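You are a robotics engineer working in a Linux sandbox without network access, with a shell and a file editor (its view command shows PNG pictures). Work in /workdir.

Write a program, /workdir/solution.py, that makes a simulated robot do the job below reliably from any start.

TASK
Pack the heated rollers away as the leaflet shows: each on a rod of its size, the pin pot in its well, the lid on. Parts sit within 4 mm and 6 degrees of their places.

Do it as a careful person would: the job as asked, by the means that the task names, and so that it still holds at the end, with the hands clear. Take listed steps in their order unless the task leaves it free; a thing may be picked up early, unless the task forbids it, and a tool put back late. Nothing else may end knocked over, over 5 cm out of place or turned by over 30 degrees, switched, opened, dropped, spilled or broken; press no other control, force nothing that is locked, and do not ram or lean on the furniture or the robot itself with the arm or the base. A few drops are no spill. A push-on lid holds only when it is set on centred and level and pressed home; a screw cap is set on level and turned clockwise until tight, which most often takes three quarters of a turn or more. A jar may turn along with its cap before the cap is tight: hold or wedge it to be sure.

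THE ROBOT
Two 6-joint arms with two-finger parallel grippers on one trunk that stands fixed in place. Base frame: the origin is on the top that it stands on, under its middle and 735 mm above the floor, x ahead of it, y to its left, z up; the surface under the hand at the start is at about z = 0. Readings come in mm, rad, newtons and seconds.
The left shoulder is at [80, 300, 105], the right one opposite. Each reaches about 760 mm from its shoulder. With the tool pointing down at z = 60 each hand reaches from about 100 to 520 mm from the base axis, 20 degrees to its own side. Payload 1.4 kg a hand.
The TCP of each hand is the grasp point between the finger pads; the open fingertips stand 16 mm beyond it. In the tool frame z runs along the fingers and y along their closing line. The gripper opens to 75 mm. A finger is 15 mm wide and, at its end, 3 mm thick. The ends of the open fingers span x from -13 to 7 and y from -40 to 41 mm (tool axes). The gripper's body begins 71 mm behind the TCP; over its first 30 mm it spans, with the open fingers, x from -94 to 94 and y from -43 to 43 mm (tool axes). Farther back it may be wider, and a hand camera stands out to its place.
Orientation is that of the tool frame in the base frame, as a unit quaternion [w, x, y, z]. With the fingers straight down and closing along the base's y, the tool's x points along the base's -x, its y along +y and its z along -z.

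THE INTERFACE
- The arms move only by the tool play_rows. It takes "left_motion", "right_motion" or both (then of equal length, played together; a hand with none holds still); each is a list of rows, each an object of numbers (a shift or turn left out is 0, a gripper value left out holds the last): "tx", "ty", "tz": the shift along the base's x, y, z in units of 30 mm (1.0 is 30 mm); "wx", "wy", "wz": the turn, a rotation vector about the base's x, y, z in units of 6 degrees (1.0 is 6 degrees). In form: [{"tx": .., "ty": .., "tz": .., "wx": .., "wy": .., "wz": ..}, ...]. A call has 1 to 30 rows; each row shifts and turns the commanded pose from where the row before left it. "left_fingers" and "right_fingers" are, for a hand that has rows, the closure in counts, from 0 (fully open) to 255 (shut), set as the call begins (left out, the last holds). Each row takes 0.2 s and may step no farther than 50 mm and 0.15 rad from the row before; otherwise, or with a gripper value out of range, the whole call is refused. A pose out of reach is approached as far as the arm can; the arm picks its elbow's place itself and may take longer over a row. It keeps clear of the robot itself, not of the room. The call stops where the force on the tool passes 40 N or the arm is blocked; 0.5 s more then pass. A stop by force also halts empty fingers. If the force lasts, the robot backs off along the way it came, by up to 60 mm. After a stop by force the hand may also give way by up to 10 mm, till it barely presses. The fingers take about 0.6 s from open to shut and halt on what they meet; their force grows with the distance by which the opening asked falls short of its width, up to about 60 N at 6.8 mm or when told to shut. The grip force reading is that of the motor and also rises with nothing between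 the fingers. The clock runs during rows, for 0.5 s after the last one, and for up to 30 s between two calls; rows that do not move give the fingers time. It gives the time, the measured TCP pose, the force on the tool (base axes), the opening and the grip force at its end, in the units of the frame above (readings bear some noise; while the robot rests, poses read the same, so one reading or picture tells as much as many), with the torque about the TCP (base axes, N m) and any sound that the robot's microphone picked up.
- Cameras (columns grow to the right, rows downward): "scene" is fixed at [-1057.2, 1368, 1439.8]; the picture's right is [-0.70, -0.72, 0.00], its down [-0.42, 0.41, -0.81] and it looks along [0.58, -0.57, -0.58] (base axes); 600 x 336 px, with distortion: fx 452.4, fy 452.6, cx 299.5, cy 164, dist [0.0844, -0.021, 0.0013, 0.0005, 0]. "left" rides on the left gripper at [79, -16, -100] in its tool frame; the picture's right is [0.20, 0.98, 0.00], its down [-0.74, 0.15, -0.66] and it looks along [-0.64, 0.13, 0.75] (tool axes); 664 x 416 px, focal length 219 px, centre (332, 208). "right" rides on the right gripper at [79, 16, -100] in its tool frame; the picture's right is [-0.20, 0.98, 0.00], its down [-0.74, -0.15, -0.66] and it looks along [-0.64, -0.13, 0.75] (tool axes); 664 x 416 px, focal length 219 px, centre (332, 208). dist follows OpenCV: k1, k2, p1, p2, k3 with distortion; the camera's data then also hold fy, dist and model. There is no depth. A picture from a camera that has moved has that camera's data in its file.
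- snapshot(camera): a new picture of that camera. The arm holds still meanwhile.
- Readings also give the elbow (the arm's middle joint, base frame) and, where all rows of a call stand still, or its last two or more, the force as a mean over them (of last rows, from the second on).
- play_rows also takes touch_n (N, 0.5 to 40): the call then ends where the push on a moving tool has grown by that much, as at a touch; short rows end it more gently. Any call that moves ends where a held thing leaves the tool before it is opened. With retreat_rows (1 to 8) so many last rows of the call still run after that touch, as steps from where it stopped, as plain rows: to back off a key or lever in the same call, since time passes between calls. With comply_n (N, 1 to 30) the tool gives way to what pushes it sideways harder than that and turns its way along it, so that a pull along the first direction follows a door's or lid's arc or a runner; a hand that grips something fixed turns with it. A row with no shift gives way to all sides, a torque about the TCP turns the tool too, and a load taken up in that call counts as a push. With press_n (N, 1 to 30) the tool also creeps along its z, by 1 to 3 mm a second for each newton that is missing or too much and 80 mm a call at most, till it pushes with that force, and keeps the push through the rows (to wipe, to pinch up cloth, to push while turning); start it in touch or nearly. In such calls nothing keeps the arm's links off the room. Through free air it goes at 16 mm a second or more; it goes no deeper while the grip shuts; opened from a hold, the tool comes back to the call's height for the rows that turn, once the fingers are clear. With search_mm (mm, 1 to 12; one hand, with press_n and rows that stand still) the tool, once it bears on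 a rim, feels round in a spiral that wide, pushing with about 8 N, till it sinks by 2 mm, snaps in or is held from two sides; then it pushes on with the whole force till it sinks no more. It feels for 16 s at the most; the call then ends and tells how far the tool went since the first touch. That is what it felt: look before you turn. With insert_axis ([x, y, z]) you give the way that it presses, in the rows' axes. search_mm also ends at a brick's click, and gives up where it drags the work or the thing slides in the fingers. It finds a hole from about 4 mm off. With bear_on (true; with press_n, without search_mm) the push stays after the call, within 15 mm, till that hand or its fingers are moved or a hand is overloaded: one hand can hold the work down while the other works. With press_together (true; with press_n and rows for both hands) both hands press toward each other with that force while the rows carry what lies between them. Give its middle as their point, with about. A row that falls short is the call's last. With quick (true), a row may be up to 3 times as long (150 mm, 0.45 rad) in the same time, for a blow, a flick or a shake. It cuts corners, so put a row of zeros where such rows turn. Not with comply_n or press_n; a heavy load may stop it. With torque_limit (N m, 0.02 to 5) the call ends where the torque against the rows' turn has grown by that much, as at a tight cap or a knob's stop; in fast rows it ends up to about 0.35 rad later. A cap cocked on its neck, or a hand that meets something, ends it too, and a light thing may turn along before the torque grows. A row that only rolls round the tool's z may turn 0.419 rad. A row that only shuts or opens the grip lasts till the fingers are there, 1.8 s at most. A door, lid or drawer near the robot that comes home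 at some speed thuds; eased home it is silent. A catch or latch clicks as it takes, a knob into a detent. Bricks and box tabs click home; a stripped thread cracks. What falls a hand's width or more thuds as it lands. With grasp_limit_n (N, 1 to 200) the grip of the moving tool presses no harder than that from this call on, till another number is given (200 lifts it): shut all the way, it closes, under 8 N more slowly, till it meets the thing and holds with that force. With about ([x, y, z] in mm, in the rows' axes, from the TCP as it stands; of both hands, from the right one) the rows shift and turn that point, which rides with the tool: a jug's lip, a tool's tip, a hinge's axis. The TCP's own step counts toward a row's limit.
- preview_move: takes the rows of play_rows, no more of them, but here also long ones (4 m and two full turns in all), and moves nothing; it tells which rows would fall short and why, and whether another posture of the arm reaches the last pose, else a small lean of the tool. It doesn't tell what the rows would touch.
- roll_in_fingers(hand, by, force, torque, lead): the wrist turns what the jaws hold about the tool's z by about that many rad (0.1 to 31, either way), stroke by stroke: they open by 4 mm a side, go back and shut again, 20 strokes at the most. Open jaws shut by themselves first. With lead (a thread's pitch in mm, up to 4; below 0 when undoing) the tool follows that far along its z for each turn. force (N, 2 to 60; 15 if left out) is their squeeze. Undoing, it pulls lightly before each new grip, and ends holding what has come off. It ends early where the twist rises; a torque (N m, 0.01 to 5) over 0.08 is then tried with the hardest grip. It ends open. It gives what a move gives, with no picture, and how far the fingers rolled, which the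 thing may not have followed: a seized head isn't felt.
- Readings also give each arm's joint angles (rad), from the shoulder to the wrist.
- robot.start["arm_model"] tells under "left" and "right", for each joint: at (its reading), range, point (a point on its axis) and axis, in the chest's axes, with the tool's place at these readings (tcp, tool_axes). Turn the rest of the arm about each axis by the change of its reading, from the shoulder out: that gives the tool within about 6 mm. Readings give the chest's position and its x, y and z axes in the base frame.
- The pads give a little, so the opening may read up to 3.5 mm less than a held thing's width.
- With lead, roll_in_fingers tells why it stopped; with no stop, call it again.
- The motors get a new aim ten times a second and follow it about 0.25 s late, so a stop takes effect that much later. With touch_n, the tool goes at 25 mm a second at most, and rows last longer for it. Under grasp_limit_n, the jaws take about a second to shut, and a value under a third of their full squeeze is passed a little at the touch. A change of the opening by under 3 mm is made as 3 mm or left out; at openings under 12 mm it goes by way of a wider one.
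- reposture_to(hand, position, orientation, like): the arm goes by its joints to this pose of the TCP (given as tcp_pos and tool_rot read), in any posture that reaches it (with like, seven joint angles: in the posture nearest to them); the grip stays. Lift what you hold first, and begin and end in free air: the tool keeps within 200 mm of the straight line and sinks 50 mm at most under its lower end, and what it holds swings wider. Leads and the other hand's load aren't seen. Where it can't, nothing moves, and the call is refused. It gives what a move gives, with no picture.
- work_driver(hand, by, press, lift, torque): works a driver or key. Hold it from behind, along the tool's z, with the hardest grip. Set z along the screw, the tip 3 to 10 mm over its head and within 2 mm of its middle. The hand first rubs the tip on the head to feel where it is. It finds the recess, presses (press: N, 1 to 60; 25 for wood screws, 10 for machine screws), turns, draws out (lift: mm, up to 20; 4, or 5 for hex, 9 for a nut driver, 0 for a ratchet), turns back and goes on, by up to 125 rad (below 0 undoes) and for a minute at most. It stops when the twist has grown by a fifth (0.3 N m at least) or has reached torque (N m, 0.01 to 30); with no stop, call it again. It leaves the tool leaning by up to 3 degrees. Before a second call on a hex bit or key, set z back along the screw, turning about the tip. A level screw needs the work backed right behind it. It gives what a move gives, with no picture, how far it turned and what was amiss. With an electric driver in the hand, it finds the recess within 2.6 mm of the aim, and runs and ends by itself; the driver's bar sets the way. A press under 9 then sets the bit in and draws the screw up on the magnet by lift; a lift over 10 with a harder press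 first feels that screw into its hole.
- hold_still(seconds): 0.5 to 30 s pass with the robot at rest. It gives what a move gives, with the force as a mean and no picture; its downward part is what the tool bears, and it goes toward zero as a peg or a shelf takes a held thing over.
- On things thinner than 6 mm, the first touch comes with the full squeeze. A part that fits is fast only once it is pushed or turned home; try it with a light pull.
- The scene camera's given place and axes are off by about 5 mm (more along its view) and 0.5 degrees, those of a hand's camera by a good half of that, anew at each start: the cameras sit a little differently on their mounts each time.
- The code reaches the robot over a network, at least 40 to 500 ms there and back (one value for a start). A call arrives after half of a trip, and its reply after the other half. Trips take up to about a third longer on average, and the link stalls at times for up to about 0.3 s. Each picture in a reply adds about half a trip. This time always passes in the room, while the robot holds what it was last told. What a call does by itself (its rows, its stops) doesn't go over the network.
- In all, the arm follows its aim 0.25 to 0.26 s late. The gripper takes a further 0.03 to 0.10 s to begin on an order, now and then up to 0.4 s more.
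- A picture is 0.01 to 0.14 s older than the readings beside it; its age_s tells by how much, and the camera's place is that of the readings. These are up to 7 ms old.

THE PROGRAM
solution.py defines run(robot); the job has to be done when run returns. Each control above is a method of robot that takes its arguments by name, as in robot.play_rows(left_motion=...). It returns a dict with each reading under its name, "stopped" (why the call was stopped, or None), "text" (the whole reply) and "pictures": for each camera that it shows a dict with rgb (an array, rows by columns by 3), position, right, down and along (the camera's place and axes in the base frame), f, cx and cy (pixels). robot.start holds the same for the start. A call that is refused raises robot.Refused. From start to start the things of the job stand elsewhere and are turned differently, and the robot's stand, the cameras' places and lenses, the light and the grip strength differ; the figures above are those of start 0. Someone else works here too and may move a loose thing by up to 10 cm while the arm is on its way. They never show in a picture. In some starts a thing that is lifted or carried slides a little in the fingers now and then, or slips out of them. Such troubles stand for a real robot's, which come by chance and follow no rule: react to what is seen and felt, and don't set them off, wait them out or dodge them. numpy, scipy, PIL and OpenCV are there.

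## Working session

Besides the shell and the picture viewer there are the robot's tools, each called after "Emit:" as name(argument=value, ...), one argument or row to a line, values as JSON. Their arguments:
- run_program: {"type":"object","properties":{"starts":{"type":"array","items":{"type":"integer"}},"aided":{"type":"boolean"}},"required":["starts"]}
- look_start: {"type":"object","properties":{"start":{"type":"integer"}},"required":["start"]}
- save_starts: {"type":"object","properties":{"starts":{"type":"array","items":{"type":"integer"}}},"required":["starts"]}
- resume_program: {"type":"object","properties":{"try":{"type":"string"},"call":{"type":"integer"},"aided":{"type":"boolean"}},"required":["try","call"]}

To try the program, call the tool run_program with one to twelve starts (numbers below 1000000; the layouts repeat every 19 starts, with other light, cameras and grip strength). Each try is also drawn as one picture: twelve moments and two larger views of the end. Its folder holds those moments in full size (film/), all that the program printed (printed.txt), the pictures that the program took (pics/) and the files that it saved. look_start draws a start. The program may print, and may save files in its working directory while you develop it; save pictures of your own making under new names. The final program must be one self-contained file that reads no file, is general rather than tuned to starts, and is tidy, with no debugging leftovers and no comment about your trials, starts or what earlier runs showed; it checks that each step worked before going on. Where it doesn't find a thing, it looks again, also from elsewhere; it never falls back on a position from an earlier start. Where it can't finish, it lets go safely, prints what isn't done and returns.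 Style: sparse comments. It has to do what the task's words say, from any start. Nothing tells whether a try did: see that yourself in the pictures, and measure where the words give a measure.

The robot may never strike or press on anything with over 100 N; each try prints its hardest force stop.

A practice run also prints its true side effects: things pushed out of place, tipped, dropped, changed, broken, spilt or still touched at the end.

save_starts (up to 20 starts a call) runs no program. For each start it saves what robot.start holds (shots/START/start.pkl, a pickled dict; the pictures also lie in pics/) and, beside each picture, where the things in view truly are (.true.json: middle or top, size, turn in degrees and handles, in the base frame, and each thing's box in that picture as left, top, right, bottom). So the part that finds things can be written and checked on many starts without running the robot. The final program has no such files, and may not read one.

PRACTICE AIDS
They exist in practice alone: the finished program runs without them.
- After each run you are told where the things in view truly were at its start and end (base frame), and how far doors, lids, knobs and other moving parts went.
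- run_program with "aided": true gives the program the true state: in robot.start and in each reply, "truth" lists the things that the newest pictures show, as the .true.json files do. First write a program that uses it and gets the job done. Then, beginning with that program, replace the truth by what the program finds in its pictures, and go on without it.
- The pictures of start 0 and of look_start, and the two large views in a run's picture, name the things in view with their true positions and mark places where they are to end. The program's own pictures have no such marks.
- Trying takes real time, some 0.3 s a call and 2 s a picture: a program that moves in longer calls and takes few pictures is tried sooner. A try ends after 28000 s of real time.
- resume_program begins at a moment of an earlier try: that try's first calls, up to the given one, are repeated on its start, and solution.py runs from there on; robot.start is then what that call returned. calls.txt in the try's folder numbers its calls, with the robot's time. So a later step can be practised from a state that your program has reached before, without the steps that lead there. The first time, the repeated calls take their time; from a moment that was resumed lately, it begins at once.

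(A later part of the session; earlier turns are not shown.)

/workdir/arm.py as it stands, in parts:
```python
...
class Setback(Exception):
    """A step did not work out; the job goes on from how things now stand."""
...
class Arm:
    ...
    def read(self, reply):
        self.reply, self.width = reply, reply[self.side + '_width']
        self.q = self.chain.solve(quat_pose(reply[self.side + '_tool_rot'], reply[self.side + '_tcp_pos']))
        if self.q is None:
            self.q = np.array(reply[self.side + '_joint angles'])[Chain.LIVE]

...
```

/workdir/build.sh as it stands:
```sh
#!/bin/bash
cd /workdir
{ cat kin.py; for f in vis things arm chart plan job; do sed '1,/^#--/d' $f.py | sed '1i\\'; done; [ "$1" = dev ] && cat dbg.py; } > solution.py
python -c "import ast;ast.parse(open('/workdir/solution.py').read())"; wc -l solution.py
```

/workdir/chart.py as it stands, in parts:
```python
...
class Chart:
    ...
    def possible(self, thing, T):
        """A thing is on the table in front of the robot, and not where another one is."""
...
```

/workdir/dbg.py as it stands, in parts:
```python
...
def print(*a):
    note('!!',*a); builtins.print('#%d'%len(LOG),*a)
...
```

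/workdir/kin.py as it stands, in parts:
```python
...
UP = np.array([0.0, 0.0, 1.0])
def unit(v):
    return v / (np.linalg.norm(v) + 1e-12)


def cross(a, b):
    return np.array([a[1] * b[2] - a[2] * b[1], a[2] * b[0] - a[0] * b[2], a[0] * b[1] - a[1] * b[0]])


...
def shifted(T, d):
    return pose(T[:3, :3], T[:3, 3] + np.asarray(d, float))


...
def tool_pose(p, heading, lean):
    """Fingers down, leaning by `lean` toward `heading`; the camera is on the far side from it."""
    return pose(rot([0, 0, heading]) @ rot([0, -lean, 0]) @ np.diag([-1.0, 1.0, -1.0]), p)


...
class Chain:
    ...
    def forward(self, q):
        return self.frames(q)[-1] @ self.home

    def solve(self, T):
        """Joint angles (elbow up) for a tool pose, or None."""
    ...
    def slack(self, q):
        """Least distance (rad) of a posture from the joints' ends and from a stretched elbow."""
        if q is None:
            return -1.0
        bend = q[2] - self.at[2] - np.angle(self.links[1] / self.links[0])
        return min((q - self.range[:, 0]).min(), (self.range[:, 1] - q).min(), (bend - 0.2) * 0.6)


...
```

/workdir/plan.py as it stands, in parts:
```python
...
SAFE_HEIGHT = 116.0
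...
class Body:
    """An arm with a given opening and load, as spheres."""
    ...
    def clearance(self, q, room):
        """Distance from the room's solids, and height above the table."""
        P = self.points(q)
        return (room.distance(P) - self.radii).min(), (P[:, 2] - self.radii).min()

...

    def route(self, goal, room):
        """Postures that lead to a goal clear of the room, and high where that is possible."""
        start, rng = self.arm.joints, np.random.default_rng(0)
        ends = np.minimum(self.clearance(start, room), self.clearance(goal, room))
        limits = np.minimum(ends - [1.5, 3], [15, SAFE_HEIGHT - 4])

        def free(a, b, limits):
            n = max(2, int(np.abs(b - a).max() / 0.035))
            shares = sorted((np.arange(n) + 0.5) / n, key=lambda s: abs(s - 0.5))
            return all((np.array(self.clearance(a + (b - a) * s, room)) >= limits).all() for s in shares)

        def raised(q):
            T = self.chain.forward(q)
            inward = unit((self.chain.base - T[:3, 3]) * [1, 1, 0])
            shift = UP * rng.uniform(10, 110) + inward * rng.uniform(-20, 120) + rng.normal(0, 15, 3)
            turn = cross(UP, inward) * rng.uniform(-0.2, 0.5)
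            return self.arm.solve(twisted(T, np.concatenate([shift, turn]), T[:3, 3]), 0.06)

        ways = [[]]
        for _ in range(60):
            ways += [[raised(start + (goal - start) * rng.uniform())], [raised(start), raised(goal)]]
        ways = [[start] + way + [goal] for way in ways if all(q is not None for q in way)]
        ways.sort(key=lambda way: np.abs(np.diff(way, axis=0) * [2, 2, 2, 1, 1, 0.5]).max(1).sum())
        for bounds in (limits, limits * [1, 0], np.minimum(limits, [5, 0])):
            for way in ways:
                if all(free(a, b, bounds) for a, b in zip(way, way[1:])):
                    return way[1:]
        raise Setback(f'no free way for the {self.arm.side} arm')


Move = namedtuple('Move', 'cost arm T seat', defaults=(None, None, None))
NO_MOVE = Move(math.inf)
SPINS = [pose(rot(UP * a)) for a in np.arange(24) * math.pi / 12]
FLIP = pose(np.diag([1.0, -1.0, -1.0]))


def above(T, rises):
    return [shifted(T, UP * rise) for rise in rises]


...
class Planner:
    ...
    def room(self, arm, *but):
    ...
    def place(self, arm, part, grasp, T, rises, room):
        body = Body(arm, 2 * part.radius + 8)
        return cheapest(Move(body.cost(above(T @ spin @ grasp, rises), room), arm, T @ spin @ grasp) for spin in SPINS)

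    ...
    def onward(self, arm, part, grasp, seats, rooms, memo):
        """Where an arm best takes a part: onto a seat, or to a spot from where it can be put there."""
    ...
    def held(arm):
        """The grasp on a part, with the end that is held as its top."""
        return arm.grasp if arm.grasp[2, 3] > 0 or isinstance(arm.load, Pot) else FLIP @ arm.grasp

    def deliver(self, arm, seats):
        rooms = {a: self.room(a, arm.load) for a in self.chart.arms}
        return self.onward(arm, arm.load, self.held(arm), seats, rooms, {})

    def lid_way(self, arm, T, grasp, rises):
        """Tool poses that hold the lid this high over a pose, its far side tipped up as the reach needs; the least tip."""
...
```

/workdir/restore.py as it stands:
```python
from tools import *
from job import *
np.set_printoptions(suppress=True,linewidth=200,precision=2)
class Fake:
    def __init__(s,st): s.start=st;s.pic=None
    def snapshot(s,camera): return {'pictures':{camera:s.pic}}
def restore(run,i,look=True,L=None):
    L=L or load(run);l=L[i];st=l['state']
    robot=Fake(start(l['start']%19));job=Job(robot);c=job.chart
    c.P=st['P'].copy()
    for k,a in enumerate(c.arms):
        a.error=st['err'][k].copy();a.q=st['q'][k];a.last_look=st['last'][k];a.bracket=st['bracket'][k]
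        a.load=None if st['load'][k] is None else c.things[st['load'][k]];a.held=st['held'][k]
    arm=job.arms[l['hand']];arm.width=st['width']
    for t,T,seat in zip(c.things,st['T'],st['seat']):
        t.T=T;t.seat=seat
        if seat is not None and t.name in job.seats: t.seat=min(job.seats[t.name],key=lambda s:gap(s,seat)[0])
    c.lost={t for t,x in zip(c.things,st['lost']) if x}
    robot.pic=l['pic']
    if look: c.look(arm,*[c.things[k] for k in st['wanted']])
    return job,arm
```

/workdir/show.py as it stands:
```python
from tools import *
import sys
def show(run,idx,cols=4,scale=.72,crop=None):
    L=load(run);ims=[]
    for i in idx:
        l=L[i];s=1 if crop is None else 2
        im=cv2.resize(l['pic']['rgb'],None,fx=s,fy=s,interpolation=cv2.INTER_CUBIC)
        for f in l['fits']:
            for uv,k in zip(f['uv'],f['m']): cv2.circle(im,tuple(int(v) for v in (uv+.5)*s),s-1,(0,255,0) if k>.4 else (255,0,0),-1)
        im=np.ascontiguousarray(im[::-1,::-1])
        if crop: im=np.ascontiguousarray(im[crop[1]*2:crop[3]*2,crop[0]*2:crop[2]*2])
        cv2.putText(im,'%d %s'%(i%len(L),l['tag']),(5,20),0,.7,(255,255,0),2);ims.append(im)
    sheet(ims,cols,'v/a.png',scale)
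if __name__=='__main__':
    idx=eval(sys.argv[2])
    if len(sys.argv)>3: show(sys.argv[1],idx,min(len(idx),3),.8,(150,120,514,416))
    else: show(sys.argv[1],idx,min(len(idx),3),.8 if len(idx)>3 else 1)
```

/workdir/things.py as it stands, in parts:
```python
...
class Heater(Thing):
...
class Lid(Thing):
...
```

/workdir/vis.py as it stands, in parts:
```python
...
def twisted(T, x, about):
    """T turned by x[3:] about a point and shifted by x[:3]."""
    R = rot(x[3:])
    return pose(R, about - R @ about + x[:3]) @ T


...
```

```bash
cd /workdir && cat > t1.py <<'EOF'
from restore import *
job,arm=restore('007',19)
print(arm.chain.range)
seats=[s for s in job.seats['large roller'] if not any(p.seat is s for p in job.chart.parts)]
P=job.planner;part=arm.load
rooms = {a: P.room(a, arm.load) for a in job.chart.arms};memo={}
m=P.onward(arm,part,P.held(arm),seats,rooms,memo)
print([(round(c,2),a.side,l) for c,a,l in memo['ways']])
for k,(c,spot) in enumerate(memo['spots']):
    d=P.place(arm,part,P.held(arm),spot,P.RISES,rooms[arm])
    if d.cost<1e9: print(k,round(c,2),spot[:3,3],round(d.cost,2),memo.get(k))
EOF
python t1.py; python show.py 007 "[4,8,14,16,17,19]"
```

```text
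[[-2.58  3.02]
 [-1.54  2.06]
 [ 0.03  3.05]
 [-1.54  1.54]
 [ 0.03  3.11]
 [-2.06  2.06]]
[(np.float64(0.94), 'left', 22), (np.float64(1.23), 'left', 30), (np.float64(1.51), 'right', 30)]
1 2.88 [ 140. -150.   31.] 1.87 1.9508703695196314
2 2.89 [ 140. -125.   31.] 1.42 1.7895239455444012
3 2.9 [ 290. -300.   35.] 1.15 2.0425292919532643
4 3.02 [ 140. -100.   31.] 1.31 1.6694073424487148
6 3.13 [365. 175.  31.] 0.76 1.3845473267340773
9 3.14 [390. 175.  31.] 0.77 1.4013647925363806
10 3.15 [140. -75.  31.] 1.2 1.6070150381452049
11 3.15 [ 165. -175.   31.] 2.43 1.7192045489922152
12 3.18 [415. 175.  31.] 0.79 1.3968463413991197
13 3.18 [ 165. -150.   31.] 1.48 1.6242281197268356
14 3.18 [ 165. -125.   31.] 1.38 1.5148434723499136
15 3.2 [ 415. -200.   35.] 1.69 2.449866664158125
16 3.23 [140. -50.  31.] 1.14 None
18 3.24 [440. 175.  31.] 0.81 None
19 3.28 [340. 150.  31.] 0.85 None
20 3.28 [340. 175.  31.] 0.76 None
21 3.29 [315. 150.  31.] 0.86 None
22 3.29 [365. 150.  31.] 0.84 None
23 3.3 [ 290. -325.   35.] 1.13 None
24 3.32 [290. 150.  31.] 0.88 None
25 3.33 [140. -25.  31.] 1.05 None
26 3.33 [390. 150.  31.] 0.84 None
27 3.34 [415. 200.  31.] 0.8 None
28 3.36 [440. 200.  31.] 0.88 None
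29 3.37 [265. 150.  31.] 0.75 None
30 3.41 [415. 150.  31.] 0.84 None
31 3.41 [ 165. -100.   31.] 1.27 None
32 3.43 [240. 150.  31.] 0.81 None
33 3.44 [140.   0.  31.] 0.97 None
34 3.44 [390. 200.  31.] 0.76 None
35 3.45 [215. 175.  31.] 0.67 None
36 3.5 [215. 150.  31.] 0.67 None
37 3.5 [190. 175.  31.] 0.66 None
38 3.52 [440. 150.  31.] 0.86 None
39 3.52 [315. 175.  31.] 0.76 None
40 3.54 [240. 175.  31.] 0.7 None
41 3.57 [140.  25.  31.] 0.9 None
42 3.58 [190. 150.  31.] 0.68 None
43 3.6 [165. 175.  31.] 0.66 None
46 3.63 [165. 150.  31.] 0.69 None
47 3.64 [365. 200.  31.] 0.74 None
48 3.64 [140. 150.  31.] 0.69 None
49 3.64 [190. 200.  31.] 0.67 None
50 3.69 [440. 225.  31.] 0.9 None
51 3.69 [265. 175.  31.] 0.7 None
52 3.7 [140. 125.  31.] 0.72 None
53 3.71 [140.  50.  31.] 0.84 None
54 3.73 [ 415. -175.   35.] 1.63 None
55 3.73 [215. 200.  31.] 0.68 None
56 3.74 [290. 175.  31.] 0.77 None
58 3.83 [140. 175.  31.] 0.67 None
59 3.83 [140. 100.  31.] 0.75 None
60 3.84 [415. 225.  31.] 0.84 None
61 3.86 [140.  75.  31.] 0.8 None
63 3.88 [165. 125.  31.] 0.71 None
64 3.89 [165. 200.  31.] 0.67 None
65 3.9 [190. 225.  31.] 0.68 None
66 3.92 [165. -75.  31.] 1.17 None
67 3.98 [340. 200.  31.] 0.73 None
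68 4.01 [240. 125.  31.] 0.74 None
69 4.01 [215. 125.  31.] 0.69 None
70 4.03 [190. 125.  31.] 0.7 None
71 4.03 [240. 200.  31.] 0.68 None
72 4.03 [265. 125.  31.] 0.9 None
73 4.05 [215. 225.  31.] 0.69 None
74 4.09 [290. 125.  31.] 0.88 None
75 4.14 [165. -50.  31.] 1.08 None
76 4.14 [390. 225.  31.] 0.78 None
77 4.17 [190. 250.  31.] 0.7 None
78 4.19 [315. 125.  31.] 1.02 None
79 4.22 [140. 200.  31.] 0.7 None
80 4.25 [165. 225.  31.] 0.69 None
81 4.33 [340. 125.  31.] 1.17 None
82 4.35 [440. 250.  31.] 1.07 None
83 4.4 [165. -25.  31.] 1.17 None
84 4.47 [215. 250.  31.] 0.71 None
85 4.48 [190. 275.  31.] 0.74 None
86 4.67 [240. 225.  31.] 0.7 None
87 4.71 [315. 200.  31.] 1.06 None
88 4.71 [165. 250.  31.] 0.7 None
89 4.77 [165. 100.  31.] 0.92 None
90 4.8 [365. 225.  31.] 1.05 None
91 4.91 [190. 300.  31.] 0.86 None
92 4.92 [140. 225.  31.] 0.71 None
93 4.97 [265. 200.  31.] 0.72 None
94 4.98 [415. 250.  31.] 1.14 None
95 5.12 [215. 275.  31.] 0.74 None
96 5.22 [165. 275.  31.] 0.98 None
99 5.57 [165. 300.  31.] 2.4 None
100 5.58 [190. 325.  31.] 1.58 None
```

View /workdir/v/a.png

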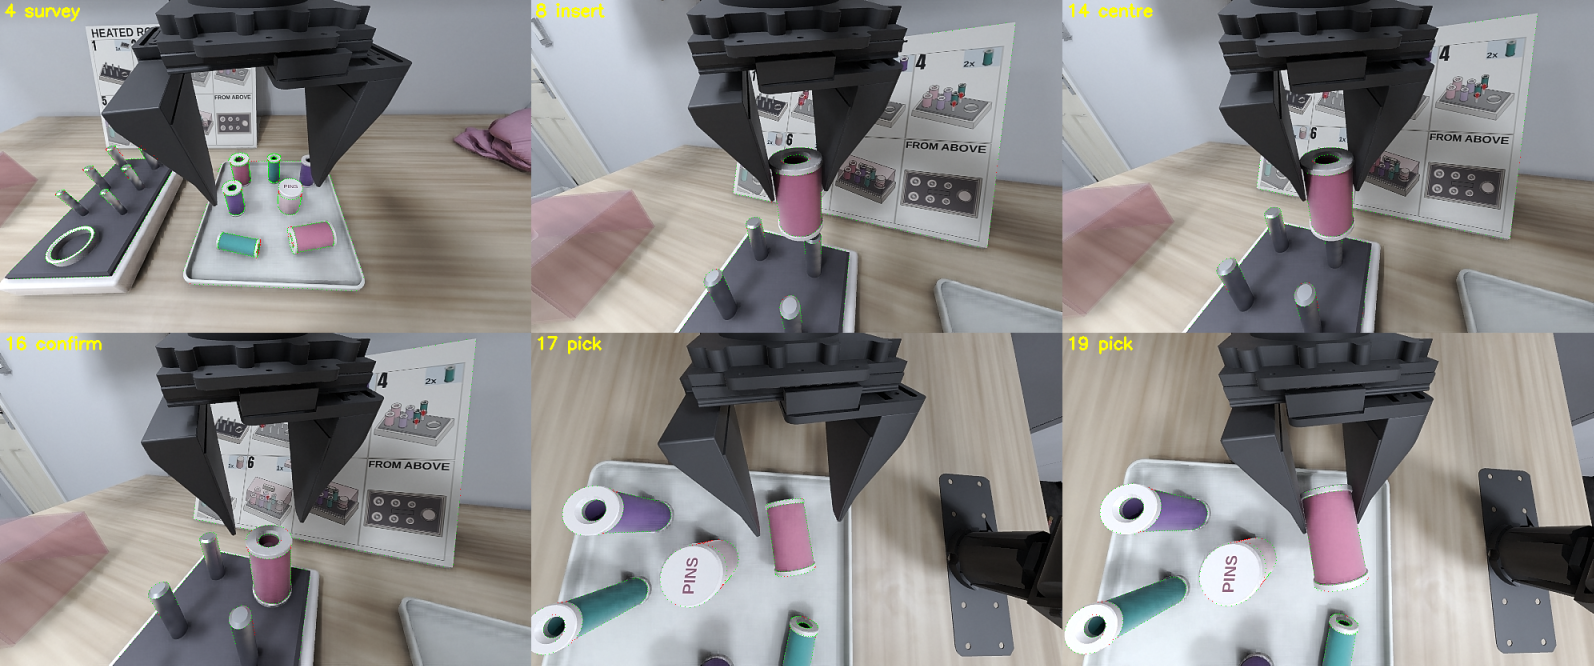

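```bash
cd /workdir && python - <<'EOF'
s=open('plan.py').read()
a=s.index("    def route(self, goal, room):");b=s.index("Move = namedtuple")
s=s[:a]+'''    def route(self, goal, room):
        """Postures that lead to a goal clear of the room, rising away from both ends where that is possible."""
        start, rng = self.arm.joints, np.random.default_rng(0)
        places = np.array([self.chain.forward(q)[:2, 3] for q in (start, goal)])
        ends = np.array([self.clearance(q, room) for q in (start, goal)]) - [1.5, 3]

        def free(a, b, wanted, slopes):
            n = max(2, int(np.abs(b - a).max() / 0.03))
            for s in sorted((np.arange(n) + 0.5) / n, key=lambda s: abs(s - 0.5)):
                q = a + (b - a) * s
                away = np.maximum(np.linalg.norm(places - self.chain.forward(q)[:2, 3], axis=1) - 20, 0)
                if (self.clearance(q, room) < np.minimum(wanted, (ends + np.outer(away, slopes)).min(0))).any():
                    return False
            return True

        def raised(q):
            if rng.uniform() < 0.5:
                q = q + rng.uniform([0, -0.5, -0.5, -0.3, 0, 0], [0, 0.05, 0.2, 0.4, 0, 0])
                return q if self.chain.slack(q - self.arm.bias) > 0.06 else None
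            T = self.chain.forward(q)
            inward = unit((self.chain.base - T[:3, 3]) * [1, 1, 0])
            shift = UP * (max(130 - T[2, 3], 0) + rng.uniform(0, 110)) + inward * rng.uniform(-20, 60)
            turn = cross(UP, inward) * rng.uniform(-0.2, 0.5)
            return self.arm.solve(twisted(T, np.concatenate([shift, turn]), T[:3, 3]), 0.06)

        ways = [[]]
        for _ in range(80):
            between = raised(start + (goal - start) * rng.uniform())
            ways += [[between], [raised(start), raised(goal)], [raised(start), between, raised(goal)]]
        ways = [[start] + way + [goal] for way in ways if all(q is not None for q in way)]
        ways.sort(key=lambda way: np.abs(np.diff(way, axis=0) * [2, 2, 2, 1, 1, 0.5]).max(1).sum())
        for limits in (([18, SAFE_HEIGHT], [0.3, 0.8]), ([15, 0], [0.2, 0]), ([5, 0], [0, 0])):
            for way in ways:
                if all(free(a, b, *limits) for a, b in zip(way, way[1:])):
                    return way[1:]
        raise Setback(f'no free way for the {self.arm.side} arm')


'''+s[b:]
open('plan.py','w').write(s)
EOF
cat > t1.py <<'EOF'
from restore import *
import time
job,arm=restore('007',19)
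seats=[s for s in job.seats['large roller'] if not any(p.seat is s for p in job.chart.parts)]
m=job.planner.deliver(arm,seats)
goal=arm.solve(shifted(m.T,UP*45),0)
b=Body(arm,arm.width,arm.load,arm.grasp);room=job.planner.room(arm)
t=time.time();way=[arm.joints]+b.route(goal,room);print(time.time()-t,len(way))
for a,c in zip(way,way[1:]):
  for s in np.linspace(0,1,5):
    q=a+(c-a)*s
    print(s,np.array(b.clearance(q,room)),arm.chain.forward(q)[:3,3])
EOF
python t1.py; ./build.sh dev
```

```text
0.18564391136169434 5
0.0 [30.77 41.27] [ 295.5  -333.65   62.8 ]
0.25 [23.55 48.69] [ 308.04 -341.14   74.78]
0.5 [18.52 59.34] [ 320.33 -348.49   90.13]
0.75 [25.28 73.23] [ 331.81 -355.35  108.95]
1.0 [41.1  91.26] [ 341.87 -361.36  131.17]
0.0 [41.1  91.26] [ 341.87 -361.36  131.17]
0.25 [41.32 97.75] [ 352.62 -331.6   140.85]
0.5 [ 49.95 106.14] [ 359.85 -299.98  151.94]
0.75 [ 62.62 116.42] [ 363.19 -266.95  164.4 ]
1.0 [ 64.73 128.59] [ 362.31 -233.01  178.22]
0.0 [ 64.73 128.59] [ 362.31 -233.01  178.22]
0.25 [ 65.83 119.68] [ 405.46 -159.65  172.31]
0.5 [ 25.1  118.57] [423.73 -62.53 171.94]
0.75 [ 30.26 123.78] [406.89  47.4  175.97]
1.0 [ 76.23 133.21] [350.22 155.5  182.71]
0.0 [ 76.23 133.21] [350.22 155.5  182.71]
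0.25 [ 76.94 111.16] [354.32 162.47 160.64]
0.5 [69.16 88.88] [357.84 168.15 138.33]
0.75 [55.26 66.45] [360.77 172.53 115.88]
1.0 [40.31 43.98] [363.09 175.63  93.39]
1678 solution.py
```

Emit:
run_program(
  starts=[8],
  aided=true,
)

```text
start 8: the program ran to its end; ended at 367 s after 248 calls; force stops 0; side effects: none; picture: runs/008_start8/film.png
truly, at the start (base frame, mm): roller heater middle [322.0, 8.0, 48.0], turned -177.0 degrees; large hair roller middle [408.0, -194.0, 35.0], turned -90.0 degrees; large hair roller middle [276.0, -318.0, 22.0], turned -168.0 degrees; medium hair roller middle [406.0, -330.0, 35.0], turned -90.0 degrees; medium hair roller middle [334.0, -194.0, 35.0], turned -90.0 degrees; small hair roller middle [412.0, -262.0, 35.0], turned -90.0 degrees; small hair roller middle [264.0, -210.0, 17.0], turned -10.0 degrees; hair pin pot middle [344.0, -290.0, 31.0], turned -90.0 degrees; roller heater lid middle [295.0, 359.0, 53.0], turned -64.0 degrees; roller tray middle [338.0, -260.0, 8.0], turned -90.0 degrees; roller leaflet middle [627.0, -4.0, 133.0], turned -89.0 degrees
truly, at the end (base frame, mm): roller heater middle [322.0, 8.0, 48.0], turned -177.0 degrees; large hair roller middle [405.0, -19.0, 75.0], turned -49.0 degrees; large hair roller middle [402.0, 43.0, 75.0], turned -22.0 degrees; medium hair roller middle [348.0, -22.0, 75.0], turned -40.0 degrees; medium hair roller middle [345.0, 39.0, 75.0], turned -61.0 degrees; small hair roller middle [296.0, -25.0, 75.0], turned -52.0 degrees; roller heater lid middle [295.0, 359.0, 53.0], turned -64.0 degrees; roller tray middle [338.0, -260.0, 8.0], turned -90.0 degrees
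#89 there is no way to move the lid
#89 there is no way to move the lid
#89 there is no way to move the lid
#89 there is no way to move the lid
#89 there is no way to move the lid
#89 there is no way to move the lid
#89 Not done: ['lid']
```

```bash
cd /workdir && grep -v "^    [lr] " runs/008*/log.txt | cut -c1-190 | sed -n '18,200p'
```

```text
#14 pick r  lar 0.83/63 [ 290.4 -317.3   61.6] tru[ 276. -319.   61.] inhand [14.  -1.2  9.8] [57.9 -0.1] 
#15 set_down r  lar 0.80/61 [360.6 176.1  76.2] tru[355. 169.  75.] inhand [13.2 -1.4 10.2] [58.5  0.3] 
#16 set_down r  lar 0.78/61 [365.2 173.8  46.6] tru[360. 167.  46.] inhand [13.2 -1.4 10. ] [57.8 -0. ] 
#17 set_down r  lar 0.69/86 [367.5 179.7  31.9] tru[364. 173.  31.] 
#18 pick r  lar 0.83/96 [367.8 178.9  31.9] tru[364. 173.  31.] 
#19 pick r  lar 0.86/100 [368.2 179.4  31.9] tru[364. 173.  31.] 
#20 pick r  lar 0.72/60 [369.6 179.5  70.8] tru[367. 173.  70.] inhand [ 9.6 -1.3 13.8] [37.7 -0.1] 
#21 insert r  hea 0.86/62 [327.   12.1  -0.8] tru[322.   8.  48.] lar 0.73/74 [403.3  50.2 138.4] tru[396.  44. 139.] inhand [ 9.1 -1.5 14.3] [38.1  0.1] 
#22 centre r  hea 0.89/57 [327.6  12.1  -0.8] tru[322.   8.  48.] lar 0.72/60 [405.3  46.3 128.2] tru[399.  41. 129.] inhand [ 9.5 -1.5 13.8] [36.3 -0.3] 
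      away [-1.7 -2.3 56.4] tilt 1.3
#23 centre r  hea 0.91/60 [326.9  12.3  -0.8] tru[322.   8.  48.] lar 0.70/59 [408.8  49.6 132.8] tru[403.  43. 133.] inhand [ 9.7 -1.4 13.6] [36.  -0.3] 
      away [ 2.6  0.3 61. ] tilt 0.9
#24 centre r  hea 0.88/59 [326.9  12.6  -0.8] tru[322.   8.  48.] lar 0.71/59 [405.9  49.7 131.3] tru[400.  43. 132.] inhand [ 9.7 -1.4 13.6] [36.1 -0.3] 
      away [-1.   0.1 59.5] tilt 0.5
#25 centre r  hea 0.91/59 [327.4  12.3  -0.8] tru[322.   8.  48.] lar 0.71/59 [406.3  49.  130.1] tru[400.  43. 131.] inhand [ 9.6 -1.4 13.7] [36.1 -0.3] 
      away [-1.  -0.5 58.3] tilt 0.3
#26 centre r  hea 0.91/59 [327.7  12.   -0.8] tru[322.   8.  48.] lar 0.71/59 [407.2  48.7 130. ] tru[401.  43. 131.] inhand [ 9.6 -1.5 13.7] [36.1 -0.3] 
      away [-0.5 -0.5 58.2] tilt 0.2
#27 insert r  hea 0.93/55 [327.7  12.   -0.8] tru[322.   8.  48.] lar 0.69/58 [408.1  48.9 115.7] tru[402.  43. 116.] inhand [ 9.6 -1.4 13.6] [35.9 -0.4] 
      away [ 0.6 -0.1 43.8] tilt 0.1
#28 confirm r  hea 0.91/45 [327.2  12.2  -0.8] tru[322.   8.  48.] 
      seated large roller True 0.76 (array([0.8, 0.6, 2.4]), np.float64(0.6))
#29 pick r  med 0.81/92 [ 421.1 -325.8   34.8] tru[ 406. -330.   35.] 
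#30 pick r  med 0.82/96 [ 421.2 -325.3   34.8] tru[ 406. -330.   35.] 
#31 pick r  med 0.86/68 [ 420.7 -327.4   75.4] tru[ 406. -332.   75.] inhand [ 5.9 -1.5 16.3] [-21.7   0.5] 
#32 insert r  hea 0.84/149 [329.2  13.5  -0.2] tru[322.   8.  48.] med 0.74/59 [355.  -13.8 143.3] tru[346. -19. 143.] inhand [ 5.8 -2.2 15.7] [-21.7   0.4] 
#33 centre r  hea 0.88/159 [329.9  13.7  -0.2] tru[322.   8.  48.] med 0.68/59 [356.4 -15.9 129.7] tru[347. -21. 130.] inhand [ 5.7 -2.2 15.7] [-21.6   0.4] 
      away [-1.1  0.2 57.3] tilt 0.2
#34 centre r  hea 0.88/155 [329.9  13.7  -0.2] tru[322.   8.  48.] med 0.68/59 [358.2 -16.2 131.3] tru[349. -22. 131.] inhand [ 5.7 -2.1 15.7] [-21.7   0.4] 
      away [ 1.  -0.2 58.9] tilt 0.3
#35 centre r  hea 0.87/153 [329.5  14.3  -0.2] tru[322.   8.  48.] med 0.69/60 [357.2 -15.9 131.5] tru[348. -22. 132.] inhand [ 5.6 -2.1 15.7] [-21.7   0.3] 
      away [ 0.3 -0.5 59.1] tilt 0.2
#36 insert r  hea 0.88/163 [329.6  14.1  -0.3] tru[322.   8.  48.] med 0.70/61 [357.  -15.2 115.5] tru[348. -22. 116.] inhand [ 5.6 -2.1 15.8] [-21.7   0.3] 
      away [-0.1  0.4 43.1] tilt 0.2
#37 confirm r  hea 0.87/157 [330.   13.5  -0.3] tru[322.   8.  48.] 
      seated medium roller True 0.81 (array([0.1, 0.2, 2.4]), np.float64(0.8))
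#38 pick r  med 0.77/90 [ 345.6 -190.    34.8] tru[ 334. -194.   35.] 
#39 pick r  med 0.81/94 [ 345.1 -190.    35. ] tru[ 334. -194.   35.] 
#40 pick r  med 0.86/76 [ 346.1 -191.7   75.1] tru[ 335. -196.   74.] inhand [ 6.6 -2.3 14.5] [-22.2  -0.2] 
#41 insert r  hea 0.88/90 [329.5  13.2  -0.2] tru[322.   8.  48.] med 0.79/71 [353.   46.1 145.3] tru[344.  41. 145.] inhand [ 7.2 -2.3 14. ] [-21.8  -0.2] 
#42 centre r  hea 0.92/78 [329.2  13.8  -0.2] tru[322.   8.  48.] med 0.78/70 [352.3  44.4 131.7] tru[344.  39. 132.] inhand [ 7.2 -2.3 14. ] [-21.8  -0.3] 
      away [ 0.1 -1.7 58.7] tilt 0.3
#43 centre r  hea 0.90/79 [328.9  14.1  -0.2] tru[322.   8.  48.] med 0.78/69 [353.   46.8 131.8] tru[345.  41. 132.] inhand [ 7.2 -2.3 14. ] [-21.8  -0.3] 
      away [ 1.   0.6 58.8] tilt 0.2
#44 centre r  hea 0.88/77 [329.1  13.6  -0.2] tru[322.   8.  48.] med 0.79/70 [352.   45.2 131.4] tru[344.  40. 131.] inhand [ 7.2 -2.3 13.9] [-21.8  -0.3] 
      away [-0.3 -0.6 58.4] tilt 0.2
#45 centre r  hea 0.90/79 [329.2  13.7  -0.2] tru[322.   8.  48.] med 0.79/70 [352.5  45.4 130.7] tru[344.  40. 130.] inhand [ 7.2 -2.3 13.9] [-21.8  -0.3] 
      away [ 0.2 -0.5 57.7] tilt 0.2
#46 insert r  hea 0.92/73 [329.   13.3  -0.2] tru[322.   8.  48.] med 0.77/69 [353.3  46.4 116.6] tru[345.  41. 117.] inhand [ 7.2 -2.2 13.9] [-21.8  -0.2] 
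      away [ 1.1  0.8 43.6] tilt 0.2
#47 confirm r  hea 0.91/71 [329.1  13.2  -0.2] tru[322.   8.  48.] 
      seated medium roller True 0.81 (array([ 0.7, -0.2,  1.8]), np.float64(0.7))
#48 pick r  sma 0.78/92 [ 425.4 -257.    34.8] tru[ 412. -262.   35.] 
#49 pick r  sma 0.74/86 [ 425.4 -257.    34.8] tru[ 412. -262.   35.] 
#50 pick r  sma 0.77/64 [ 426.7 -259.    76. ] tru[ 413. -263.   75.] inhand [ 6.3 -2.4 15.8] [-21.8  -0.1] 
#51 insert r  hea 0.85/203 [329.   12.9  -0. ] tru[322.   8.  48.] sma 0.75/63 [301.4 -21.  142.1] tru[293. -25. 141.] inhand [ 6.7 -2.3 15.4] [-21.8   0.1] 
#52 centre r  hea 0.87/196 [329.5  12.6  -0. ] tru[322.   8.  48.] sma 0.76/63 [306.4 -22.  132.3] tru[297. -25. 132.] inhand [ 6.8 -2.3 15.2] [-21.8   0.1] 
      away [ 1.4 -1.5 59.5] tilt 0.4
#53 centre r  hea 0.87/195 [329.1  13.   -0.1] tru[322.   8.  48.] sma 0.76/63 [305.8 -20.6 131. ] tru[297. -25. 131.] inhand [ 6.8 -2.3 15.2] [-21.7   0. ] 
      away [ 1.1 -0.4 58.1] tilt 0.2
#54 centre r  hea 0.87/193 [328.7  13.2  -0.1] tru[322.   8.  48.] sma 0.75/63 [304.4 -19.8 131.2] tru[296. -24. 130.] inhand [ 7.  -2.3 15. ] [-21.7   0.2] 
      away [ 0.   0.3 58.4] tilt 0.0
#55 insert r  hea 0.86/188 [328.7  13.1  -0.1] tru[322.   8.  48.] sma 0.77/64 [304.2 -19.9 118.1] tru[296. -24. 117.] inhand [ 7.  -2.4 14.9] [-21.6   0.1] 
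      away [-0.1  0.3 45.3] tilt 0.0
#56 confirm r  hea 0.87/187 [329.   12.6  -0.1] tru[322.   8.  48.] 
      seated small roller True 0.82 (array([ 0.2, -0.4,  2.8]), np.float64(0.7))
#57 pick r  sma 0.80/89 [ 275.  -207.4   16.4] tru[ 264. -210.   17.] 
#58 pick r  sma 0.77/86 [ 274.9 -207.7   16.5] tru[ 264. -210.   17.] 
#59 pick r  sma 0.76/70 [ 273.2 -206.8   56.9] tru[ 263. -209.   56.] inhand [14.7 -2.4 17.1] [-58.   -1.2] 
#60 set_down r  sma 0.67/61 [ 312.6 -197.1   79.3] tru[ 304. -202.   80.] inhand [14.3 -2.3 16.8] [-57.3  -0.9] 
#61 set_down r  sma 0.67/61 [ 315.5 -198.7   50.5] tru[ 307. -205.   51.] inhand [14.2 -2.4 17.2] [-57.5  -0.7] 
#62 set_down r  sma 0.66/72 [ 317.  -199.5   34.9] tru[ 309. -205.   35.] 
#63 pick r  sma 0.74/85 [ 318.5 -201.    35. ] tru[ 309. -205.   35.] 
#64 pick r  sma 0.75/88 [ 318.7 -201.3   35. ] tru[ 309. -205.   35.] 
#65 pick r  sma 0.77/59 [ 318.9 -203.6   76.3] tru[ 309. -208.   76.] inhand [ 4.5 -2.  15.8] [-22.3   0. ] 
#66 insert r  hea 0.94/109 [328.6  12.8  -0.1] tru[322.   8.  48.] sma 0.80/60 [297.7  44.3 143.7] tru[290.  40. 143.] inhand [ 4.5 -1.9 15.6] [-22.1   0.1] 
#67 centre r  hea 0.94/106 [328.9  12.9  -0.1] tru[322.   8.  48.] sma 0.82/61 [301.8  40.3 131.1] tru[294.  36. 131.] inhand [ 4.6 -2.  15.5] [-22.1   0.1] 
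      away [ 2.  -1.3 57.9] tilt 0.5
#68 centre r  hea 0.96/103 [327.9  13.5  -0.1] tru[322.   8.  48.] sma 0.82/62 [300.3  41.6 131.8] tru[294.  37. 131.] inhand [ 4.6 -2.  15.4] [-22.1   0. ] 
      away [ 1.4 -0.3 58.6] tilt 0.2
#69 centre r  hea 0.96/107 [328.   13.3  -0.1] tru[322.   8.  48.] sma 0.81/62 [299.3  42.6 133.9] tru[292.  38. 134.] inhand [ 4.7 -2.  15.4] [-22.1   0.1] 
      away [ 0.3  1.  60.8] tilt 0.2
#70 centre r  hea 0.96/108 [328.5  13.2  -0.1] tru[322.   8.  48.] sma 0.82/62 [299.2  41.6 133. ] tru[292.  37. 133.] inhand [ 4.6 -2.  15.4] [-22.1   0. ] 
      away [-0.4 -0.1 59.9] tilt 0.1
#71 insert r  hea 0.97/104 [328.5  13.1  -0.1] tru[322.   8.  48.] sma 0.82/62 [300.9  41.8 117.8] tru[293.  37. 117.] inhand [ 4.6 -2.  15.4] [-21.9  -0. ] 
      away [ 1.6  0.2 44.6] tilt 0.4
#72 confirm r  hea 0.98/105 [328.   13.5  -0.1] tru[322.   8.  48.] 
      seated small roller True 0.79 (array([ 0.3, -0. ,  1.9]), np.float64(0.7))
#73 pick r  pin 0.54/47 [ 357.6 -287.1   28.9] tru[ 344. -290.   31.] 
#74 pick r  pin 0.59/51 [ 357.1 -287.1   29. ] tru[ 344. -290.   31.] 
#75 pick r  pin 0.78/41 [ 356.3 -287.3   69.1] tru[ 343. -290.   70.] inhand [ 5.1 -1.7 11.3] [-21.   -0.1] 
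#76 insert r  hea 0.90/160 [327.8  13.   -0. ] tru[322.   8.  48.] pin 0.75/39 [244.7  11.1 137.7] tru[237.   7. 137.] inhand [ 5.4 -1.8 11. ] [-21.   -0.4] 
#77 centre r  hea 0.91/165 [328.3  12.9  -0. ] tru[322.   8.  48.] pin 0.63/33 [249.5   6.9 140.2] tru[241.   3. 140.] inhand [ 5.2 -1.6 11.3] [-21.1  -0.3] 
      away [ 2.   0.5 71. ] tilt 0.4
#78 centre r  hea 0.91/161 [327.9  13.   -0. ] tru[322.   8.  48.] pin 0.64/34 [248.4   5.4 138.7] tru[240.   1. 139.] inhand [ 5.2 -1.7 11.2] [-21.1  -0.2] 
      away [ 1.2 -1.4 69.6] tilt 0.3
#79 centre r  hea 0.90/160 [327.3  13.4  -0. ] tru[322.   8.  48.] pin 0.65/34 [247.2   6.9 139. ] tru[240.   3. 139.] inhand [ 5.3 -1.7 11.1] [-21.2  -0.1] 
      away [ 0.5 -0.1 69.8] tilt 0.2
#80 centre r  hea 0.82/115 [327.5  13.3   0. ] tru[322.   8.  48.] pin 0.73/38 [246.2   7.4  86.4] tru[239.   3.  87.] inhand [ 5.3 -1.7 11.1] [-21.   -0.2] 
      away [-0.8  0.6 17.2] tilt 0.2
#81 centre r  hea 0.83/119 [328.   12.7   0. ] tru[322.   8.  48.] pin 0.70/37 [248.    6.5  87.9] tru[240.   2.  89.] inhand [ 5.2 -1.7 11.2] [-21.1  -0.3] 
      away [ 0.6  0.2 18.7] tilt 0.1
#82 insert r  hea 0.80/119 [328.1  12.6   0. ] tru[322.   8.  48.] pin 0.56/31 [251.    9.2  73.7] tru[241.   3.  76.] inhand [ 3.2 -2.4 13. ] [-19.5   0.5] 
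      away [4.4 3.6 4.4] tilt 2.5
#83 centre r  hea 0.85/119 [327.9  12.8   0. ] tru[322.   8.  48.] pin 0.72/38 [247.9   3.7  89.3] tru[239.  -1.  90.] inhand [ 5.1 -1.7 11.3] [-21.2  -0.3] 
      away [-0.3 -3.2 20. ] tilt 2.0
#84 centre r  hea 0.89/110 [327.4  13.3   0.1] tru[322.   8.  48.] pin 0.73/38 [244.9   4.5  86.9] tru[238.   0.  88.] inhand [ 5.3 -1.7 11. ] [-21.   -0.2] 
      away [-2.  -2.5 17.7] tilt 0.1
#85 centre r  hea 0.84/122 [327.6  13.5   0.1] tru[322.   8.  48.] pin 0.70/37 [247.7   8.1  88.5] tru[240.   4.  89.] inhand [ 5.2 -1.7 11. ] [-21.1  -0.3] 
      away [ 0.7  1.1 19.2] tilt 0.2
#86 centre r  hea 0.84/120 [327.7  13.3   0.1] tru[322.   8.  48.] pin 0.74/39 [247.2   6.8  87.3] tru[240.   2.  88.] inhand [ 5.2 -1.8 11.1] [-21.   -0.4] 
      away [ 0.  -0.3 18.1] tilt 0.2
#87 insert r  hea 0.81/116 [327.6  13.3   0.1] tru[322.   8.  48.] pin 0.52/28 [249.1   8.5  72.6] tru[241.   3.  74.] inhand [ 4.9 -1.9 11.4] [-20.9   0.2] 
      away [2.4 1.4 3.3] tilt 0.7
#88 confirm r  hea 0.93/114 [327.9  13.5   0.1] tru[322.   8.  48.] 
      seated pin pot True 0.52 (array([ 0.2, -0.6,  1.5]), np.float64(1.5))
!! there is no way to move the lid
!! there is no way to move the lid
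!! there is no way to move the lid
!! there is no way to move the lid
!! there is no way to move the lid
!! there is no way to move the lid
!! Not done: ['lid']
```

View /workdir/runs/008_start8/film.png

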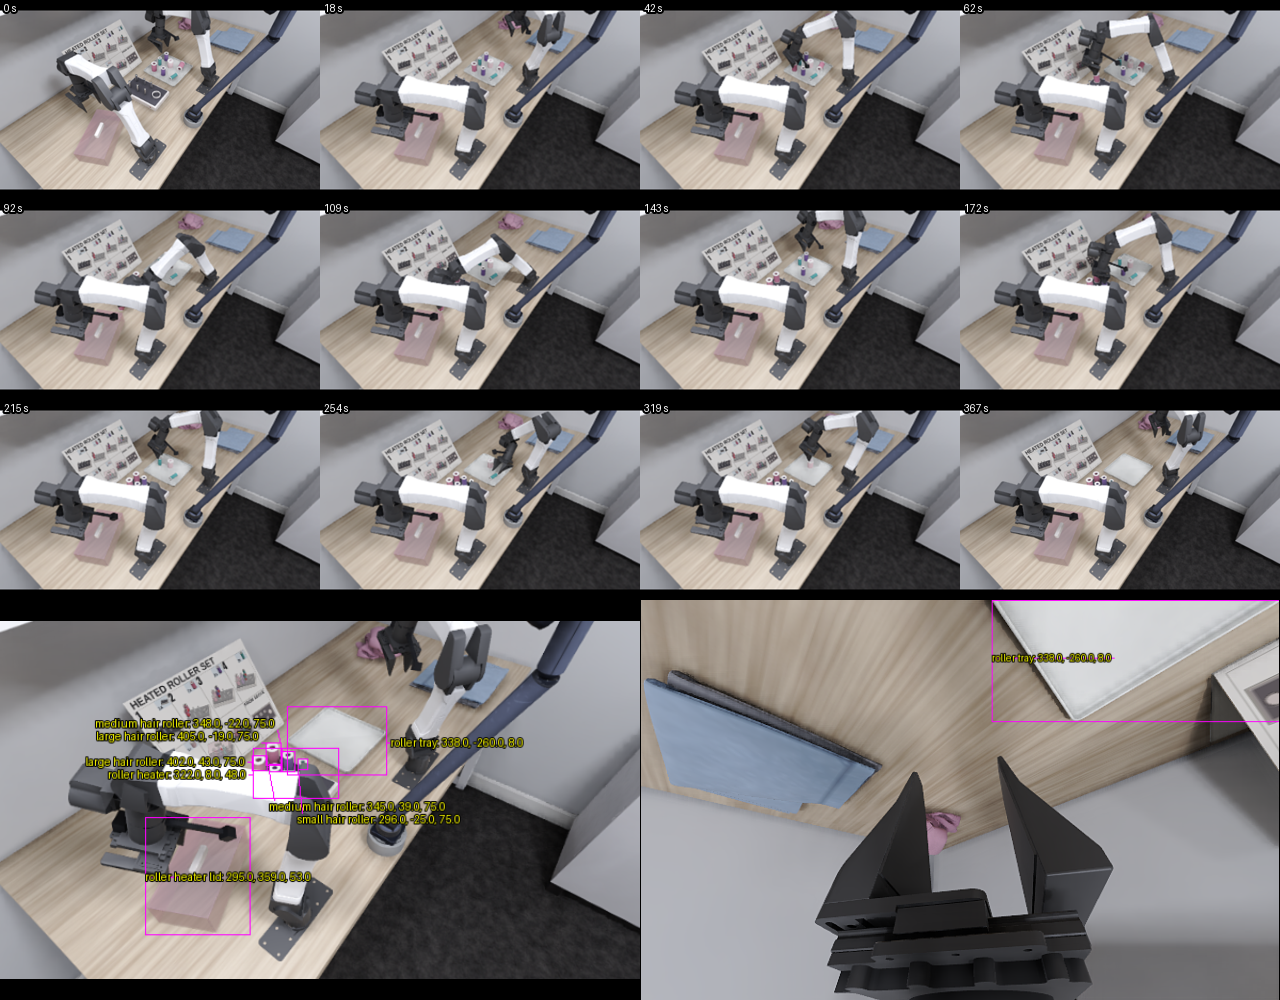

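```bash
cd /workdir && cat > t1.py <<'EOF'
from restore import *
import time
job,arm=restore('008',88)
P=job.planner;lid=job.chart.lid
print(lid.T,job.chart.heater.T,job.chart.leaflet.T)
arm=job.arms['left'];print(np.degrees(arm.bias))
room=P.room(arm,lid)
for lean in range(-30,41,10):
    grasp = tool_pose(UP * (Lid.TOP + 17.5), 0, math.radians(lean))
    body=Body(arm,30)
    for spin in SPINS[::12]:
        poses,tip=P.lid_way(arm,job.chart.heater.T@shifted(spin,UP*Heater.LEDGE),grasp,P.LID_RISES)
        qs=[arm.solve(T,0.06) for T in poses]
        print(lean,'place',round(tip,2),[None if q is None else round(body.clearance(q,room)[0]) for q in qs], qs[0])
    body=Body(arm,44)
    for spin in SPINS[::12]:
        poses,tip=P.lid_way(arm,lid.T@spin,grasp,(0,30,60))
        qs=[arm.solve(T,0.06) for T in poses]
        print(lean,'pick',round(tip,2),[None if q is None else round(body.clearance(q,room)[0]) for q in qs], qs[0])
EOF
python t1.py;  python show.py 008 "[75,80,82,86,87,88]" crop
```

```text
[[  0.45   0.89   0.02 296.89]
 [ -0.89   0.45   0.   368.89]
 [ -0.01  -0.02   1.    -0.25]
 [  0.     0.     0.     1.  ]] [[ -1.     0.07   0.   327.89]
 [ -0.07  -1.    -0.01  13.5 ]
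 [  0.    -0.01   1.     0.11]
 [  0.     0.     0.     1.  ]] [[  0.02   1.    -0.   633.94]
 [ -1.     0.02   0.     7.74]
 [  0.     0.     1.     0.87]
 [  0.     0.     0.     1.  ]]
[ 0.42  0.64 -1.52  0.93  3.22 -2.66]
-30 place 0.0 [-78, -78, -78, -78, -78, -78] [ 1.11  0.18  1.76  1.    2.05 -2.01]
-30 place 0.65 [None, None, None, None, None, None] None
-30 pick 0.0 [87, 120, None] [ 0.13  0.23  1.86  1.39  1.99 -0.91]
-30 pick 0.0 [87, 117, 145] [-0.76  0.03  2.06  1.22  1.08  1.24]
-20 place 0.65 [None, None, None, None, None, None] None
-20 place 0.58 [-14, -15, None, None, None, None] [0.39 0.48 1.28 1.48 0.92 0.33]
-20 pick 0.0 [87, 117, 134] [ 0.06  0.13  1.89  1.33  1.87 -1.01]
-20 pick 0.0 [87, 117, 147] [-0.67 -0.03  2.05  1.22  1.24  1.35]
-10 place 0.65 [None, None, None, None, None, None] None
-10 place 0.27 [-28, -16, -8, -9, -1, None] [0.57 0.51 1.14 1.48 1.25 0.62]
-10 pick 0.0 [87, 117, 151] [-0.02  0.05  1.91  1.28  1.73 -1.12]
-10 pick 0.0 [87, 117, 147] [-0.57 -0.07  2.02  1.22  1.41  1.47]
0 place 0.65 [None, None, None, None, None, None] None
0 place 0.1 [-71, -62, -48, -30, -8, -4] [0.69 0.53 1.08 1.47 1.5  0.77]
0 pick 0.0 [87, 117, 147] [-0.11 -0.02  1.94  1.24  1.57 -1.22]
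0 pick 0.0 [87, 117, 147] [-0.45 -0.08  2.    1.25  1.58  1.58]
10 place 0.65 [None, None, None, None, None, None] None
10 place 0.0 [-69, -69, -64, -58, -47, -35] [0.79 0.51 1.11 1.41 1.71 0.86]
10 pick 0.0 [87, 117, 147] [-0.22 -0.07  1.96  1.22  1.4  -1.32]
10 pick 0.0 [87, 117, 149] [-0.34 -0.07  1.96  1.29  1.75  1.7 ]
20 place 0.65 [None, None, None, None, None, None] None
20 place 0.0 [-68, -68, -68, -68, -63, -52] [0.85 0.39 1.29 1.25 1.85 0.89]
20 pick 0.0 [86, 116, 146] [-0.34 -0.09  1.98  1.22  1.23 -1.44]
20 pick 0.0 [86, 116, 134] [-0.22 -0.03  1.93  1.35  1.91  1.83]
30 place 0.65 [None, None, None, None, None, None] None
30 place 0.0 [-65, -65, -65, -65, -65, -65] [0.92 0.28 1.46 1.1  2.   0.92]
30 pick 0.0 [86, 116, 146] [-0.46 -0.09  2.    1.24  1.05 -1.56]
30 pick 0.65 [None, None, None] None
40 place 0.65 [None, None, None, None, None, None] None
40 place 0.0 [-85, -81, -76, -71, -64, -63] [0.98 0.2  1.61 0.94 2.16 0.93]
40 pick 0.0 [87, 117, 140] [-0.57 -0.05  2.01  1.29  0.89 -1.71]
40 pick 0.65 [None, None, None] None
```

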